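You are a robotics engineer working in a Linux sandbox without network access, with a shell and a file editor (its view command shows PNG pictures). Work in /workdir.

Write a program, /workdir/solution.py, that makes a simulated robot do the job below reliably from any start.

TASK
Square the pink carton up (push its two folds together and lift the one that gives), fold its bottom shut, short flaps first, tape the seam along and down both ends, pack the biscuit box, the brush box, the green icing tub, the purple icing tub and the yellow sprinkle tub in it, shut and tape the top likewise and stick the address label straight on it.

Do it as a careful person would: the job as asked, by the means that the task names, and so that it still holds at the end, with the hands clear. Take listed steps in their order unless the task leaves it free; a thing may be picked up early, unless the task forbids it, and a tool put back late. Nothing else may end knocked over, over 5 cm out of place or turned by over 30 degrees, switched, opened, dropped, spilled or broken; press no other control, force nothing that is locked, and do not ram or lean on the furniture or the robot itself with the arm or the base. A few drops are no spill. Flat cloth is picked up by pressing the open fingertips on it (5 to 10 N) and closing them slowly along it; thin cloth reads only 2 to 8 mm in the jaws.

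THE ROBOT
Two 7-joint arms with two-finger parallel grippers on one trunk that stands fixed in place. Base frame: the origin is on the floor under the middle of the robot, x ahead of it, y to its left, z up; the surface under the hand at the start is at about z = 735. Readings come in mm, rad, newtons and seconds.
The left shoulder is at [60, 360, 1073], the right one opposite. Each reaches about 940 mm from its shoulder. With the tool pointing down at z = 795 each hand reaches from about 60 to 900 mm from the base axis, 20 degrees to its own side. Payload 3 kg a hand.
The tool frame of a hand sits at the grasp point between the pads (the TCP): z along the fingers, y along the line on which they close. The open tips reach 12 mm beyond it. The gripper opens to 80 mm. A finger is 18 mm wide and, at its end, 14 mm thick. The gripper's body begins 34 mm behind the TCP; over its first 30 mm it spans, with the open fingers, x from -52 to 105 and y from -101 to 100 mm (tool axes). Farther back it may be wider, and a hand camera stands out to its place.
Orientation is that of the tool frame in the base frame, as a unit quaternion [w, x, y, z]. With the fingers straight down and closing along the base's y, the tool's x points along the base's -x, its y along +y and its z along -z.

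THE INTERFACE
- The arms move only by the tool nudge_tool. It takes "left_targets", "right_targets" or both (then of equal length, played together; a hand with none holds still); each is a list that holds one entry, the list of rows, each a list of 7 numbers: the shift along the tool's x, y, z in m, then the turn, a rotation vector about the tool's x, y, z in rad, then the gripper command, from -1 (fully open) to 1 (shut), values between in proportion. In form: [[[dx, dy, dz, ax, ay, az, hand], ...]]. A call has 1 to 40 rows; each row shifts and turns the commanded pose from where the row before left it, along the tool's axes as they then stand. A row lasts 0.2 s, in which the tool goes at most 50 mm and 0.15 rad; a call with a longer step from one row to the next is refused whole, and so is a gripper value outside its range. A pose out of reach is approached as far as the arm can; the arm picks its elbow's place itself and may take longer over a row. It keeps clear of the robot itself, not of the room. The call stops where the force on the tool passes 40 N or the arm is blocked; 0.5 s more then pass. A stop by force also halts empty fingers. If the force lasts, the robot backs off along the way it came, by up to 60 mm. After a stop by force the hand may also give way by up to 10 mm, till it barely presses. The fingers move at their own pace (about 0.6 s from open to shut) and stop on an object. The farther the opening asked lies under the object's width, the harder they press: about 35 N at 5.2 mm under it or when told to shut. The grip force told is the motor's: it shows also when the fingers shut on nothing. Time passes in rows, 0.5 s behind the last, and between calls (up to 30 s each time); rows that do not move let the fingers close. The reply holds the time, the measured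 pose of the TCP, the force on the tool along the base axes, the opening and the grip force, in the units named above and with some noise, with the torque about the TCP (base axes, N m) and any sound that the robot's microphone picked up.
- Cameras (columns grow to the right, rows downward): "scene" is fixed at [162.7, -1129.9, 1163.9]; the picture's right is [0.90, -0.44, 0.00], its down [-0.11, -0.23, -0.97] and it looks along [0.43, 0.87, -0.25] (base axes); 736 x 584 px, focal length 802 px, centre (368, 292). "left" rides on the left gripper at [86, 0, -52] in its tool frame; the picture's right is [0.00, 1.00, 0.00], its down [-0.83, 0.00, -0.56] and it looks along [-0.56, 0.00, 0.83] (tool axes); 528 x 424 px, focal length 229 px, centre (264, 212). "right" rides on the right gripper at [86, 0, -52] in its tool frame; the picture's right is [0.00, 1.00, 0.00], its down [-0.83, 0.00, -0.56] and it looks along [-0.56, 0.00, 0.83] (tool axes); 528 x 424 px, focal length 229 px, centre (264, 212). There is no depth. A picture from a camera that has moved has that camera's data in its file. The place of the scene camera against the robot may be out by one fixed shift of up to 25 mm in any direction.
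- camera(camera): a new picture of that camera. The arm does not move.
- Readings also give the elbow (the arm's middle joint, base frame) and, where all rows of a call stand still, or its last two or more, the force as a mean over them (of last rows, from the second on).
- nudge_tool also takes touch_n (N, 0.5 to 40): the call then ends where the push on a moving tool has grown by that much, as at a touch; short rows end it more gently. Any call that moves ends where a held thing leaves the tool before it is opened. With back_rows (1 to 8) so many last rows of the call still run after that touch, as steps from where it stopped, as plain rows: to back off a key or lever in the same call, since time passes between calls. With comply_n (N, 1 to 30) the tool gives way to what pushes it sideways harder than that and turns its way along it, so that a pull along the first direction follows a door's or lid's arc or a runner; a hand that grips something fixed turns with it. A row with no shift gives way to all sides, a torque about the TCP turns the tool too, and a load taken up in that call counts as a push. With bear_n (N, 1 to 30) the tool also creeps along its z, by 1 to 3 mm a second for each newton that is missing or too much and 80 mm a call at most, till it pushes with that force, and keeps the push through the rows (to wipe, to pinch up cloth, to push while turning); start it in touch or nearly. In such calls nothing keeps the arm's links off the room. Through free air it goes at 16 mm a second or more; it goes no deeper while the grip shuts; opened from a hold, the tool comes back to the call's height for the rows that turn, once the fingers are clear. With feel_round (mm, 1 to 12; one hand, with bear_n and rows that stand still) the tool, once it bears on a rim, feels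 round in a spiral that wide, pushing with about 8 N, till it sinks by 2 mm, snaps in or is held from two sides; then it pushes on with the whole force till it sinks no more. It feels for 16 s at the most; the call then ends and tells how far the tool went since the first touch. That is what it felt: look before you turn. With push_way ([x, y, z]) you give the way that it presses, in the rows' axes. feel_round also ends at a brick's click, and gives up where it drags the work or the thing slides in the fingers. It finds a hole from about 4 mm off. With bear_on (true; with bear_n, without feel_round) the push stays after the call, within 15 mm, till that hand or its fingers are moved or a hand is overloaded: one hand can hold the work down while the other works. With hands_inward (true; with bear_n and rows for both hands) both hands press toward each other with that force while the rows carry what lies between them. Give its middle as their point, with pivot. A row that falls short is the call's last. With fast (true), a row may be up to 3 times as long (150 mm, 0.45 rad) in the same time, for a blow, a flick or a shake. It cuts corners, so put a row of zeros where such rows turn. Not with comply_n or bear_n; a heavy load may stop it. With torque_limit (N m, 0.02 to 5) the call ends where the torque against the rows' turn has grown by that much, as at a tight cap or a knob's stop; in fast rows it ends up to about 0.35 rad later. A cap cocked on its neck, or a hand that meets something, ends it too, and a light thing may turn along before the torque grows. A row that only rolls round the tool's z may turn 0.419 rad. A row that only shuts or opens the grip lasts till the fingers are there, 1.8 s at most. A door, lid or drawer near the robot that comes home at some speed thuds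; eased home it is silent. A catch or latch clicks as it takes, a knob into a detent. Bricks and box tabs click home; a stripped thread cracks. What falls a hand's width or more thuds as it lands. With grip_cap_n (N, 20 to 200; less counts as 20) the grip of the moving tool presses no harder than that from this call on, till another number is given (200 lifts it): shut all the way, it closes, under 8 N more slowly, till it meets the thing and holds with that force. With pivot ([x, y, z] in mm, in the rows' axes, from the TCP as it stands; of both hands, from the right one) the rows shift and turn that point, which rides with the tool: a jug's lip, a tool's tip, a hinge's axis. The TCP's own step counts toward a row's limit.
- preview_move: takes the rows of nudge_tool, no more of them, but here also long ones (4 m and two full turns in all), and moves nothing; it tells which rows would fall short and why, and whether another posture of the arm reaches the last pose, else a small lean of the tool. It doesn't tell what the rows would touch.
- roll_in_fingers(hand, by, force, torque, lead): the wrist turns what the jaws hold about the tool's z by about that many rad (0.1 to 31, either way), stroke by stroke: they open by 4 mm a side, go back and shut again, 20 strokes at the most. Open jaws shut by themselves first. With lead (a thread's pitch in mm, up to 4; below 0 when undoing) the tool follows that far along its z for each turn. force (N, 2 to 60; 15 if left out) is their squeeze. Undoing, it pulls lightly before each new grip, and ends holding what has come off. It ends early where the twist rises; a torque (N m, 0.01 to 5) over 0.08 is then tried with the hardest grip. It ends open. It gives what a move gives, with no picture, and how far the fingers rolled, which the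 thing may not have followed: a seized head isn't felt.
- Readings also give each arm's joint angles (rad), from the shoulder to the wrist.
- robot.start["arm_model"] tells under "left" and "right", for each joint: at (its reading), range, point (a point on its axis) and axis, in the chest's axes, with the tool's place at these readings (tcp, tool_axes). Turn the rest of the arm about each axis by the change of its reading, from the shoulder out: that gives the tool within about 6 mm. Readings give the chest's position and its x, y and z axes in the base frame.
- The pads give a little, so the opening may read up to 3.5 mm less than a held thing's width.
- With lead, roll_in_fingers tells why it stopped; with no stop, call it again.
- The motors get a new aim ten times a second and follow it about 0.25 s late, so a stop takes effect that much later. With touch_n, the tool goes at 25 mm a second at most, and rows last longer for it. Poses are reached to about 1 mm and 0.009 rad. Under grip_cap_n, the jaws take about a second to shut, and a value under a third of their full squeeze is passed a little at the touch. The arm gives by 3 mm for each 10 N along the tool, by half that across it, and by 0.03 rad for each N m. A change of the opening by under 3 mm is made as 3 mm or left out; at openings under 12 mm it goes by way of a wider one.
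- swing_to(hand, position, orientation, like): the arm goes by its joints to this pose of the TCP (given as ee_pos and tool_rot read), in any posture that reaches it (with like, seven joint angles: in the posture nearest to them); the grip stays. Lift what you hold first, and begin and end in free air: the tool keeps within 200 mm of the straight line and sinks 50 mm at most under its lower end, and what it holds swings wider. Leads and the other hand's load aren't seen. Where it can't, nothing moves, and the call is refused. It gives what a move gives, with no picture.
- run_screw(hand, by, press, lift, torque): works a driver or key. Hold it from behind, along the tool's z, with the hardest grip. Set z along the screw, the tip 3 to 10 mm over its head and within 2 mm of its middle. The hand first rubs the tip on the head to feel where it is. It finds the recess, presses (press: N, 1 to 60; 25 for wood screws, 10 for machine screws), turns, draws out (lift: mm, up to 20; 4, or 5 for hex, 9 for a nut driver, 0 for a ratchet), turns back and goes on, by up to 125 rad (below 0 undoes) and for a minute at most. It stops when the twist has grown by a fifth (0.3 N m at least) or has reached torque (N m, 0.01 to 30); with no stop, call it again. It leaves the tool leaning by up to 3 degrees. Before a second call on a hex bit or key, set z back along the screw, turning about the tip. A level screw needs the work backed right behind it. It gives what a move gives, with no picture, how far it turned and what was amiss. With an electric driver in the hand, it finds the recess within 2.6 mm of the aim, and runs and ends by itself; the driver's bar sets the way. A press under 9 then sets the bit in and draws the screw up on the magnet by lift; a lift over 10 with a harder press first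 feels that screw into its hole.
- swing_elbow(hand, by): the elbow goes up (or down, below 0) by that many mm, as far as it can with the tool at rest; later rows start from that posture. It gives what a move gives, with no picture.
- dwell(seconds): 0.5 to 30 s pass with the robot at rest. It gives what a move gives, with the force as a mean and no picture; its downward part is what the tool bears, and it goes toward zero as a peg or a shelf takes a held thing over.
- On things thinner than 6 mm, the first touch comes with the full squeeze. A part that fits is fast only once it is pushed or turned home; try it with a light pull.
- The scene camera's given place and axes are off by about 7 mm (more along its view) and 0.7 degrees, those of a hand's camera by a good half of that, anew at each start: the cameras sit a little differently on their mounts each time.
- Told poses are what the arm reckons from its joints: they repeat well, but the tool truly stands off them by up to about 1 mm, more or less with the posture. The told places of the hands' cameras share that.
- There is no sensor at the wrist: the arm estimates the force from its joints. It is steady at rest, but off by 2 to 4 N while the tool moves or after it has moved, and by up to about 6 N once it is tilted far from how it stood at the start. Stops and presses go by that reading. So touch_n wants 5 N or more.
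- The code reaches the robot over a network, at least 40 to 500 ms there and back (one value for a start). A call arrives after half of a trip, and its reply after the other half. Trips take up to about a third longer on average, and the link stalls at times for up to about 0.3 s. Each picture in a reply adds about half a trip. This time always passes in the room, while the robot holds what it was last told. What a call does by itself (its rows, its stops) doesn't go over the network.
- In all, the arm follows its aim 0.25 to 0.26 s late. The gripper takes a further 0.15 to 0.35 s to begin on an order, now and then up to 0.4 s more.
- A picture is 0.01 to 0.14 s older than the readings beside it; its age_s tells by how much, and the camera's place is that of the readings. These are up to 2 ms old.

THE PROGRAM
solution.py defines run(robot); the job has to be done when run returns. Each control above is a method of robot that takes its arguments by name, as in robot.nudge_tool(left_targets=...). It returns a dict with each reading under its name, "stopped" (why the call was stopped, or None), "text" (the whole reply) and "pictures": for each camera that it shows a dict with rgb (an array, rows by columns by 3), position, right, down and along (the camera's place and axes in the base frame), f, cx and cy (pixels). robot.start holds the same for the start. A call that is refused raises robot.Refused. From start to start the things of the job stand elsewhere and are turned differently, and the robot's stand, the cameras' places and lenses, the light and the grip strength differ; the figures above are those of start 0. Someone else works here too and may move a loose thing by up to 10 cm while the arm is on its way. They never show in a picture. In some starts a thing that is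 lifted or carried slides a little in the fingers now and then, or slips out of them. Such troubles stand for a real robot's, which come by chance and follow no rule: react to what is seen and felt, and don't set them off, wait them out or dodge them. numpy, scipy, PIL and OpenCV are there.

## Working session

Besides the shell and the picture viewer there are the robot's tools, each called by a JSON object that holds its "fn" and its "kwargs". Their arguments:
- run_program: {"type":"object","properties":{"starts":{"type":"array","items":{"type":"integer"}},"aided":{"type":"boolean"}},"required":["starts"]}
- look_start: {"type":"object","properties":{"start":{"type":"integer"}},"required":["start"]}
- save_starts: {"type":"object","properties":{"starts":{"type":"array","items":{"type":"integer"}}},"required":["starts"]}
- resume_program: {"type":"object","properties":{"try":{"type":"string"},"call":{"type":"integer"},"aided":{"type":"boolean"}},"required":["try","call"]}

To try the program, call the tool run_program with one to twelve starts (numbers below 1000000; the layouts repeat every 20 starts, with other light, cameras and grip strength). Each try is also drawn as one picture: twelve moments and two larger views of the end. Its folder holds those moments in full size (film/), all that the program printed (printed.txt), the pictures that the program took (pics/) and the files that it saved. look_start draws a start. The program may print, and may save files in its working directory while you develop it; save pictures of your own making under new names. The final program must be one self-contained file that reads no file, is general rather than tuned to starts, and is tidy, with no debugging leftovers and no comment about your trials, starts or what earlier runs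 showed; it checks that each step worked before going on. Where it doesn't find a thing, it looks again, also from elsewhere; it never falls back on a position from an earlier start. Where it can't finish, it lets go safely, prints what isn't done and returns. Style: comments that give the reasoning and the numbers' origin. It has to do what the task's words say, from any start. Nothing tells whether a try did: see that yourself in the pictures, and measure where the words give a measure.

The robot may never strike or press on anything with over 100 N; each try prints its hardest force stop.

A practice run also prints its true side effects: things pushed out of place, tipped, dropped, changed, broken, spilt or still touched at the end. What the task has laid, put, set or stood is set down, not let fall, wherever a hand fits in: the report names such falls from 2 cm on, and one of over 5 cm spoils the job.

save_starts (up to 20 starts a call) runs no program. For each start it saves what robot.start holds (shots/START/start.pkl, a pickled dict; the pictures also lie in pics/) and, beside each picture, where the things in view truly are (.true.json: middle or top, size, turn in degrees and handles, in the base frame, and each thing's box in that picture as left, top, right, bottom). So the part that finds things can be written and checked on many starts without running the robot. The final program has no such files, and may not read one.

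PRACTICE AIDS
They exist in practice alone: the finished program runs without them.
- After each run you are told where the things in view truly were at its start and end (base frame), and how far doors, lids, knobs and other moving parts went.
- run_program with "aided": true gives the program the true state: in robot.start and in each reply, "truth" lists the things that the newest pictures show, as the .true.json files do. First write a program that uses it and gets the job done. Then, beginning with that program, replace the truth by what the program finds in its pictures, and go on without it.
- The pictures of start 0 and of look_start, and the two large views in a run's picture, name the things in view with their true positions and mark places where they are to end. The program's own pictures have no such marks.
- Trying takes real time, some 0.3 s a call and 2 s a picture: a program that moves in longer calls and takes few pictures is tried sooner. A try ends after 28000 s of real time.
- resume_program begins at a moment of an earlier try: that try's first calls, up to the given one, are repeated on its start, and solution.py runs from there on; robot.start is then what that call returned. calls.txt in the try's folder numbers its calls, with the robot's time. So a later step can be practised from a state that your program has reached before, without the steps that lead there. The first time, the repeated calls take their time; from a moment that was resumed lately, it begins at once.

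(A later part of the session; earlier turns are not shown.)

{"fn": "run_program", "kwargs": {"starts": [14,17,8,5], "aided": true}}

```text
start 14: the program ran to its end; ended at 36 s after 25 calls; force stops 0; side effects: none; picture: runs/065_start14/film.png
truly, at the start (base frame, mm): pink carton middle [415.0, 15.0, 737.0], turned -90.0 degrees; biscuit box middle [661.0, 51.0, 752.0], turned 150.0 degrees; pink carton inside top [370.0, 15.0, 813.0], turned -90.0 degrees; brush box middle [590.0, -120.0, 745.0], turned -90.0 degrees; green icing tub middle [623.0, -237.0, 753.0], turned -70.0 degrees; purple icing tub middle [318.0, 321.0, 753.0], turned -89.0 degrees; yellow sprinkle tub middle [319.0, 161.0, 753.0], turned 170.0 degrees; address label middle [530.0, 245.0, 810.0], turned -90.0 degrees; carton leaflet middle [769.0, -245.0, 868.0], turned -90.0 degrees; label feeder middle [556.0, 245.0, 772.0], turned -90.0 degrees; pink carton back top flap middle [504.0, -135.0, 746.0], turned to 0.0 degrees (shut 90.0, open 0.0); pink carton right top flap middle [500.0, -165.0, 739.0], turned to -0.0 degrees (shut 90.0, open 0.0); pink carton left top flap middle [500.0, 45.0, 743.0], turned to 0.0 degrees (shut 90.0, open 0.0); pink carton left wall middle [415.0, 45.0, 743.0], turned to 2.0 degrees (shut 90.0, open 0.0); pink carton front top flap middle [504.0, 15.0, 737.0], turned to 0.0 degrees (shut 90.0, open 0.0); red tape gun middle [454.0, -386.0, 764.0], turned 10.0 degrees
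truly, at the end (base frame, mm): pink carton middle [415.0, -67.0, 737.0], turned -90.0 degrees; biscuit box middle [661.0, 51.0, 752.0], turned 150.0 degrees; brush box middle [590.0, -120.0, 745.0], turned -90.0 degrees; green icing tub middle [623.0, -237.0, 753.0], turned -70.0 degrees; purple icing tub middle [318.0, 321.0, 753.0], turned -89.0 degrees; yellow sprinkle tub middle [319.0, 161.0, 753.0], turned 170.0 degrees; address label middle [530.0, 245.0, 810.0], turned -90.0 degrees; pink carton back wall middle [415.0, -100.0, 887.0], turned to 102.8 degrees (shut 90.0, open 0.0); pink carton back bottom flap middle [326.0, -99.0, 887.0], turned to 0.0 degrees (shut 90.0, open 0.0); pink carton back top flap middle [504.0, -100.0, 887.0], turned to 0.0 degrees (shut 90.0, open 0.0); pink carton left wall middle [416.0, 24.0, 812.0], turned to 77.2 degrees (shut 90.0, open 0.0); pink carton right wall middle [415.0, -190.0, 811.0], turned to 77.2 degrees (shut 90.0, open 0.0); pink carton left bottom flap middle [331.0, 24.0, 812.0], turned to 0.0 degrees (shut 90.0, open 0.0); pink carton left top flap middle [500.0, 23.0, 812.0], turned to 0.0 degrees (shut 90.0, open 0.0); pink carton right bottom flap middle [330.0, -190.0, 811.0], turned to -0.0 degrees (shut 90.0, open 0.0); pink carton right top flap middle [500.0, -190.0, 811.0], turned to -0.0 degrees (shut 90.0, open 0.0)
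truly, parts that move: pink carton back top flap turns from 90 (shut) to 0 (open) degrees: 0 at the start, 0 to 0 on the way, 0 at the end; pink carton right top flap turns from 90 (shut) to 0 (open) degrees: -0 at the start, -0 to -0 on the way, -0 at the end; pink carton left top flap turns from 90 (shut) to 0 (open) degrees: 0 at the start, 0 to 0 on the way, 0 at the end; pink carton left wall turns from 90 (shut) to 0 (open) degrees: 2 at the start, 2 to 135 on the way, 77.2 at the end; pink carton front top flap turns from 90 (shut) to 0 (open) degrees: 0 at the start, 0 to 0 on the way, 0 at the end; pink carton back wall turns from 90 (shut) to 0 (open) degrees: 178 at the start, 45 to 178 on the way, 102.8 at the end; pink carton right wall turns from 90 (shut) to 0 (open) degrees: 2 at the start, 2 to 135 on the way, 77.2 at the end; pink carton right bottom flap turns from 90 (shut) to 0 (open) degrees: -0 at the start, -0 to -0 on the way, -0 at the end
SQUARED 77.2 [415.  38. 735.] -90.0 heard {}

start 17: the program crashed; ended at 6 s after 8 calls; force stops 0; side effects: none; picture: runs/065_start17/film.png
truly, at the start (base frame, mm): pink carton middle [644.0, 42.0, 737.0], turned -99.0 degrees; biscuit box middle [807.0, 80.0, 752.0], turned -101.0 degrees; pink carton inside top [599.0, 49.0, 813.0], turned -99.0 degrees; brush box middle [803.0, -70.0, 745.0], turned -102.0 degrees; green icing tub middle [792.0, -231.0, 753.0], turned -81.0 degrees; purple icing tub middle [619.0, 228.0, 753.0], turned 41.0 degrees; yellow sprinkle tub middle [535.0, 241.0, 753.0], turned 32.0 degrees; address label middle [748.0, 240.0, 810.0], turned -72.0 degrees; pink carton right wall middle [617.0, -136.0, 739.0], turned to 2.0 degrees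 (shut 90.0, open 0.0); pink carton back wall middle [621.0, -106.0, 746.0], turned to 178.0 degrees (shut 90.0, open 0.0); pink carton right top flap middle [701.0, -149.0, 739.0], turned to -0.0 degrees (shut 90.0, open 0.0); pink carton back top flap middle [709.0, -119.0, 746.0], turned to 0.0 degrees (shut 90.0, open 0.0); label feeder middle [773.0, 248.0, 772.0], turned -72.0 degrees; pink carton right bottom flap middle [533.0, -123.0, 739.0], turned to -0.0 degrees (shut 90.0, open 0.0); pink carton back bottom flap middle [533.0, -93.0, 746.0], turned to 0.0 degrees (shut 90.0, open 0.0); red tape gun middle [677.0, -358.0, 764.0], turned 8.0 degrees
truly, at the end (base frame, mm): biscuit box middle [807.0, 80.0, 752.0], turned -101.0 degrees; pink carton inside top [599.0, 49.0, 813.0], turned -99.0 degrees; brush box middle [803.0, -70.0, 745.0], turned -102.0 degrees; green icing tub middle [792.0, -231.0, 753.0], turned -81.0 degrees; purple icing tub middle [619.0, 228.0, 753.0], turned 41.0 degrees; yellow sprinkle tub middle [535.0, 241.0, 753.0], turned 32.0 degrees; address label middle [748.0, 240.0, 810.0], turned -72.0 degrees; red tape gun middle [677.0, -358.0, 764.0], turned 8.0 degrees; pink carton right bottom flap middle [533.0, -123.0, 739.0], turned to -0.0 degrees (shut 90.0, open 0.0); pink carton back bottom flap middle [533.0, -93.0, 746.0], turned to 0.0 degrees (shut 90.0, open 0.0)
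truly, parts that move: pink carton right wall turns from 90 (shut) to 0 (open) degrees: 2 at the start, 2 to 2 on the way, 2 at the end; pink carton back wall turns from 90 (shut) to 0 (open) degrees: 178 at the start, 178 to 178 on the way, 178 at the end; pink carton right top flap turns from 90 (shut) to 0 (open) degrees: -0 at the start, -0 to -0 on the way, -0 at the end; pink carton back top flap turns from 90 (shut) to 0 (open) degrees: 0 at the start, 0 to 0 on the way, 0 at the end; pink carton right bottom flap turns from 90 (shut) to 0 (open) degrees: -0 at the start, -0 to -0 on the way, -0 at the end; pink carton back bottom flap turns from 90 (shut) to 0 (open) degrees: 0 at the start, 0 to 0 on the way, 0 at the end; pink carton front top flap turns from 90 (shut) to 0 (open) degrees: 0 at the start, 0 to 0 on the way, 0 at the end
Traceback (most recent call last):
  File "solution.py", line 1008, in run
    square_up(b); t = see_tube(b)
    ~~~~~~~~~^^^
  File "solution.py", line 557, in square_up
    tube = see_tube(b)
  File "solution.py", line 421, in see_tube
    return truth_tube(peek(b, *(cams or ('scene', 'left', 'right'))))
  File "solution.py", line 414, in truth_tube
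    w = T['pink carton back wall']; v = vec(*w['axis']) * np.sign(w['axis'][0]); u = np.cross(v, Z); o = vec(*w['centre']) - u * 150 * cosd(th); c = {}
        ~^^^^^^^^^^^^^^^^^^^^^^^^^
KeyError: 'pink carton back wall'

start 8: the program ran to its end; ended at 48 s after 25 calls; force stops 0; side effects: none; picture: runs/065_start8/film.png
truly, at the start (base frame, mm): pink carton middle [482.0, 47.0, 737.0], turned -64.0 degrees; biscuit box middle [813.0, 81.0, 752.0], turned 113.0 degrees; pink carton inside top [441.0, 27.0, 813.0], turned -64.0 degrees; brush box middle [711.0, 24.0, 745.0], turned -96.0 degrees; green icing tub middle [657.0, -261.0, 753.0], turned -125.0 degrees; purple icing tub middle [635.0, 215.0, 753.0], turned 71.0 degrees; yellow sprinkle tub middle [439.0, 226.0, 753.0], turned 100.0 degrees; address label middle [726.0, 233.0, 810.0], turned -98.0 degrees; pink carton right wall middle [560.0, -116.0, 739.0], turned to 2.0 degrees (shut 90.0, open 0.0); pink carton right top flap middle [636.0, -79.0, 739.0], turned to -0.0 degrees (shut 90.0, open 0.0); pink carton back wall middle [547.0, -89.0, 746.0], turned to 178.0 degrees (shut 90.0, open 0.0); red tape gun middle [562.0, -398.0, 764.0], turned 9.0 degrees; carton leaflet middle [882.0, -215.0, 868.0], turned -94.0 degrees; pink carton left top flap middle [545.0, 110.0, 743.0], turned to 0.0 degrees (shut 90.0, open 0.0); pink carton back top flap middle [627.0, -50.0, 746.0], turned to 0.0 degrees (shut 90.0, open 0.0); pink carton right bottom flap middle [483.0, -152.0, 739.0], turned to -0.0 degrees (shut 90.0, open 0.0)
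truly, at the end (base frame, mm): pink carton middle [516.0, -27.0, 737.0], turned -64.0 degrees; biscuit box middle [813.0, 81.0, 752.0], turned 113.0 degrees; pink carton inside top [476.0, -47.0, 813.0], turned -64.0 degrees; brush box middle [711.0, 24.0, 745.0], turned -96.0 degrees; green icing tub middle [657.0, -261.0, 753.0], turned -125.0 degrees; purple icing tub middle [635.0, 215.0, 753.0], turned 71.0 degrees; yellow sprinkle tub middle [439.0, 226.0, 753.0], turned 100.0 degrees; address label middle [726.0, 233.0, 810.0], turned -98.0 degrees; pink carton back wall middle [529.0, -53.0, 888.0], turned to 101.0 degrees (shut 90.0, open 0.0); pink carton back top flap middle [609.0, -15.0, 888.0], turned to 0.0 degrees (shut 90.0, open 0.0); pink carton back bottom flap middle [449.0, -92.0, 888.0], turned to 0.0 degrees (shut 90.0, open 0.0); pink carton left wall middle [476.0, 56.0, 813.0], turned to 79.0 degrees (shut 90.0, open 0.0); pink carton right wall middle [569.0, -137.0, 812.0], turned to 79.0 degrees (shut 90.0, open 0.0); pink carton left top flap middle [553.0, 93.0, 813.0], turned to 0.0 degrees (shut 90.0, open 0.0); pink carton left bottom flap middle [400.0, 19.0, 813.0], turned to 0.0 degrees (shut 90.0, open 0.0); pink carton right top flap middle [645.0, -100.0, 812.0], turned to -0.0 degrees (shut 90.0, open 0.0)
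truly, parts that move: pink carton right wall turns from 90 (shut) to 0 (open) degrees: 2 at the start, 2 to 135 on the way, 79 at the end; pink carton right top flap turns from 90 (shut) to 0 (open) degrees: -0 at the start, -0 to -0 on the way, -0 at the end; pink carton back wall turns from 90 (shut) to 0 (open) degrees: 178 at the start, 45 to 178 on the way, 101 at the end; pink carton left top flap turns from 90 (shut) to 0 (open) degrees: 0 at the start, 0 to 0 on the way, 0 at the end; pink carton back top flap turns from 90 (shut) to 0 (open) degrees: 0 at the start, 0 to 0 on the way, 0 at the end; pink carton right bottom flap turns from 90 (shut) to 0 (open) degrees: -0 at the start, -0 to -0 on the way, -0 at the end; pink carton back bottom flap turns from 90 (shut) to 0 (open) degrees: 0 at the start, 0 to 0 on the way, 0 at the end; pink carton left wall turns from 90 (shut) to 0 (open) degrees: 2 at the start, 2 to 135 on the way, 79 at the end
SQUARED 79.0 [470.   67.4 735. ] -64.0 heard {}

start 5: the program ran to its end; ended at 50 s after 34 calls; force stops 0; side effects: none; picture: runs/065_start5/film.png
truly, at the start (base frame, mm): pink carton middle [582.0, 13.0, 737.0], turned -93.0 degrees; biscuit box middle [791.0, 118.0, 752.0], turned 52.0 degrees; pink carton inside top [538.0, 15.0, 813.0], turned -93.0 degrees; brush box middle [781.0, -79.0, 745.0], turned -85.0 degrees; green icing tub middle [745.0, -205.0, 753.0], turned -90.0 degrees; purple icing tub middle [542.0, 406.0, 753.0], turned -15.0 degrees; yellow sprinkle tub middle [443.0, 236.0, 753.0], turned -104.0 degrees; address label middle [642.0, 274.0, 810.0], turned -82.0 degrees; label feeder middle [668.0, 278.0, 772.0], turned -82.0 degrees; pink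 carton back wall middle [575.0, -137.0, 746.0], turned to 178.0 degrees (shut 90.0, open 0.0); pink carton right wall middle [574.0, -167.0, 739.0], turned to 2.0 degrees (shut 90.0, open 0.0); pink carton back top flap middle [664.0, -141.0, 746.0], turned to 0.0 degrees (shut 90.0, open 0.0); red tape gun middle [594.0, -317.0, 764.0], turned 4.0 degrees; pink carton back bottom flap middle [486.0, -132.0, 746.0], turned to 0.0 degrees (shut 90.0, open 0.0); pink carton right bottom flap middle [489.0, -163.0, 739.0], turned to -0.0 degrees (shut 90.0, open 0.0); pink carton left wall middle [584.0, 43.0, 743.0], turned to 2.0 degrees (shut 90.0, open 0.0)
truly, at the end (base frame, mm): pink carton middle [540.0, -69.0, 737.0], turned -92.0 degrees; biscuit box middle [791.0, 118.0, 752.0], turned 52.0 degrees; brush box middle [781.0, -79.0, 745.0], turned -85.0 degrees; green icing tub middle [745.0, -205.0, 753.0], turned -90.0 degrees; purple icing tub middle [542.0, 406.0, 753.0], turned -15.0 degrees; yellow sprinkle tub middle [443.0, 236.0, 753.0], turned -104.0 degrees; address label middle [642.0, 274.0, 810.0], turned -82.0 degrees; pink carton back wall middle [539.0, -102.0, 887.0], turned to 102.7 degrees (shut 90.0, open 0.0); pink carton back top flap middle [627.0, -105.0, 887.0], turned to 0.0 degrees (shut 90.0, open 0.0); pink carton back bottom flap middle [450.0, -99.0, 887.0], turned to 0.0 degrees (shut 90.0, open 0.0); pink carton left wall middle [543.0, 22.0, 812.0], turned to 77.3 degrees (shut 90.0, open 0.0); pink carton right wall middle [536.0, -192.0, 811.0], turned to 77.3 degrees (shut 90.0, open 0.0); pink carton left top flap middle [627.0, 19.0, 812.0], turned to 0.0 degrees (shut 90.0, open 0.0); pink carton left bottom flap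 middle [458.0, 24.0, 812.0], turned to 0.0 degrees (shut 90.0, open 0.0); pink carton right top flap middle [620.0, -195.0, 811.0], turned to -0.0 degrees (shut 90.0, open 0.0); pink carton right bottom flap middle [451.0, -189.0, 811.0], turned to -0.0 degrees (shut 90.0, open 0.0)
truly, parts that move: pink carton back wall turns from 90 (shut) to 0 (open) degrees: 178 at the start, 45 to 178 on the way, 102.7 at the end; pink carton right wall turns from 90 (shut) to 0 (open) degrees: 2 at the start, 2 to 135 on the way, 77.3 at the end; pink carton back top flap turns from 90 (shut) to 0 (open) degrees: 0 at the start, 0 to 0 on the way, 0 at the end; pink carton back bottom flap turns from 90 (shut) to 0 (open) degrees: 0 at the start, 0 to 0 on the way, 0 at the end; pink carton right bottom flap turns from 90 (shut) to 0 (open) degrees: -0 at the start, -0 to -0 on the way, -0 at the end; pink carton left wall turns from 90 (shut) to 0 (open) degrees: 2 at the start, 2 to 135 on the way, 77.3 at the end; pink carton front top flap turns from 90 (shut) to 0 (open) degrees: 0 at the start, 0 to 0.1 on the way, 0.1 at the end; pink carton front bottom flap turns from 90 (shut) to 0 (open) degrees: 0 at the start, 0 to 0 on the way, 0 at the end
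SQUARED 77.3 [543.7  35.9 735. ] -92.0 heard {}
```

```bash
cd /workdir; ls -ld --time-style=full-iso runs/065*/solution.py runs/065*/film.png runs/065*/pics/000_scene.png | cut -c24-; for d in runs/065*; do echo $d; grep -E '^(room|raise|leave|bend|ease|press|roll|set|work)|>>' $d/log.txt | sed -E 's/ g[0-9]+//g' | cut -c1-150; done
```

```text
t 1165229 1970-01-01 00:00:00.000000000 +0000 runs/065_start14/film.png
t  558164 1970-01-01 00:00:00.000000000 +0000 runs/065_start14/pics/000_scene.png
t   49737 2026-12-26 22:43:23.726923412 +0000 runs/065_start14/solution.py
t  838682 1970-01-01 00:00:00.000000000 +0000 runs/065_start17/film.png
t  609471 1970-01-01 00:00:00.000000000 +0000 runs/065_start17/pics/000_scene.png
t   49737 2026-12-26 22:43:14.043639156 +0000 runs/065_start17/solution.py
t 1323949 1970-01-01 00:00:00.000000000 +0000 runs/065_start5/film.png
t  672282 1970-01-01 00:00:00.000000000 +0000 runs/065_start5/pics/000_scene.png
t   49737 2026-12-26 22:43:15.682436928 +0000 runs/065_start5/solution.py
t 1220492 1970-01-01 00:00:00.000000000 +0000 runs/065_start8/film.png
t  702438 1970-01-01 00:00:00.000000000 +0000 runs/065_start8/pics/000_scene.png
t   49737 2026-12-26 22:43:17.047216234 +0000 runs/065_start8/solution.py
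runs/065_start14
raise #18 t=22.7 L[414.2  85.  750.6] F[0.7 9.9 5.3] w49.9 | R[ 415.9 -135.8  903. ] F[-0.4 -5.3  4.7] w79.9
leave #19 t=25.1 L[414.8 147.  949.8] F[ 0.3 -0.5 -1.5] w49.9 | R[ 415.9 -137.5  903.1] F[ 1.4 -1.6  6.6] w79.9
bend #20 t=29.7 L[415.  146.7 949.8] F[ 0.2 -0.2 -1.9] w49.9 | R[414.9 -26.1 861.7] F[ 1.4 -1.9  5.5] w79.9
ease #21 t=33.9 L[415.  146.7 949.8] F[ 0.2 -0.2 -2. ] w49.9 | R[ 414.8 -128.8  903. ] F[0.5 1.3 3.9] w79.9
runs/065_start17
runs/065_start5
room -24.201030701699224 [-50.   0.   6.] 14.2709866801051
   >> stopped in row 6 (right hand): the force on the tool changed by as much as was asked; the commanded pose now lies on the row's line, as far alon
raise #27 t=36.4 L[547.4  85.5 752.2] F[1.7 9.9 7.8] w50.0 | R[ 538.6 -137.3  903. ] F[ 0.2 -4.8  5.9] w80.0
leave #28 t=38.8 L[548.  146.4 950.3] F[-0.7  0.   0.3] w50.0 | R[ 538.5 -138.2  903.4] F[ 0.2 -0.7  6.3] w80.0
bend #29 t=43.4 L[548.2 146.1 950. ] F[-0.6  0.   0.1] w50.0 | R[541.8 -26.6 861.9] F[0.9 0.8 3.5] w80.0
ease #30 t=47.6 L[548.1 146.2 950. ] F[-0.6 -0.1  0.5] w50.0 | R[ 538.1 -129.4  903.2] F[0.3 0.2 3. ] w80.0
runs/065_start8
raise #18 t=31.3 L[450.7 110.7 750.6] F[-4.   8.9  6.1] w49.9 | R[549.4 -89.3 903. ] F[-0.1 -6.5  8. ] w80.0
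leave #19 t=34.1 L[424.6 165.6 949.4] F[-0.2  0.6 -0.3] w49.9 | R[549.4 -90.4 903. ] F[ 1.1 -1.7  8.1] w80.0
bend #20 t=39.0 L[424.5 165.7 949.4] F[-0.2  1.  -0.8] w49.9 | R[501.2  10.4 861.6] F[ 1.2 -1.3  6.1] w80.0
ease #21 t=43.6 L[424.5 165.7 949.4] F[-0.2  1.1 -0.8] w49.9 | R[545.  -82.4 903.2] F[2.2 0.6 3. ] w80.0
```

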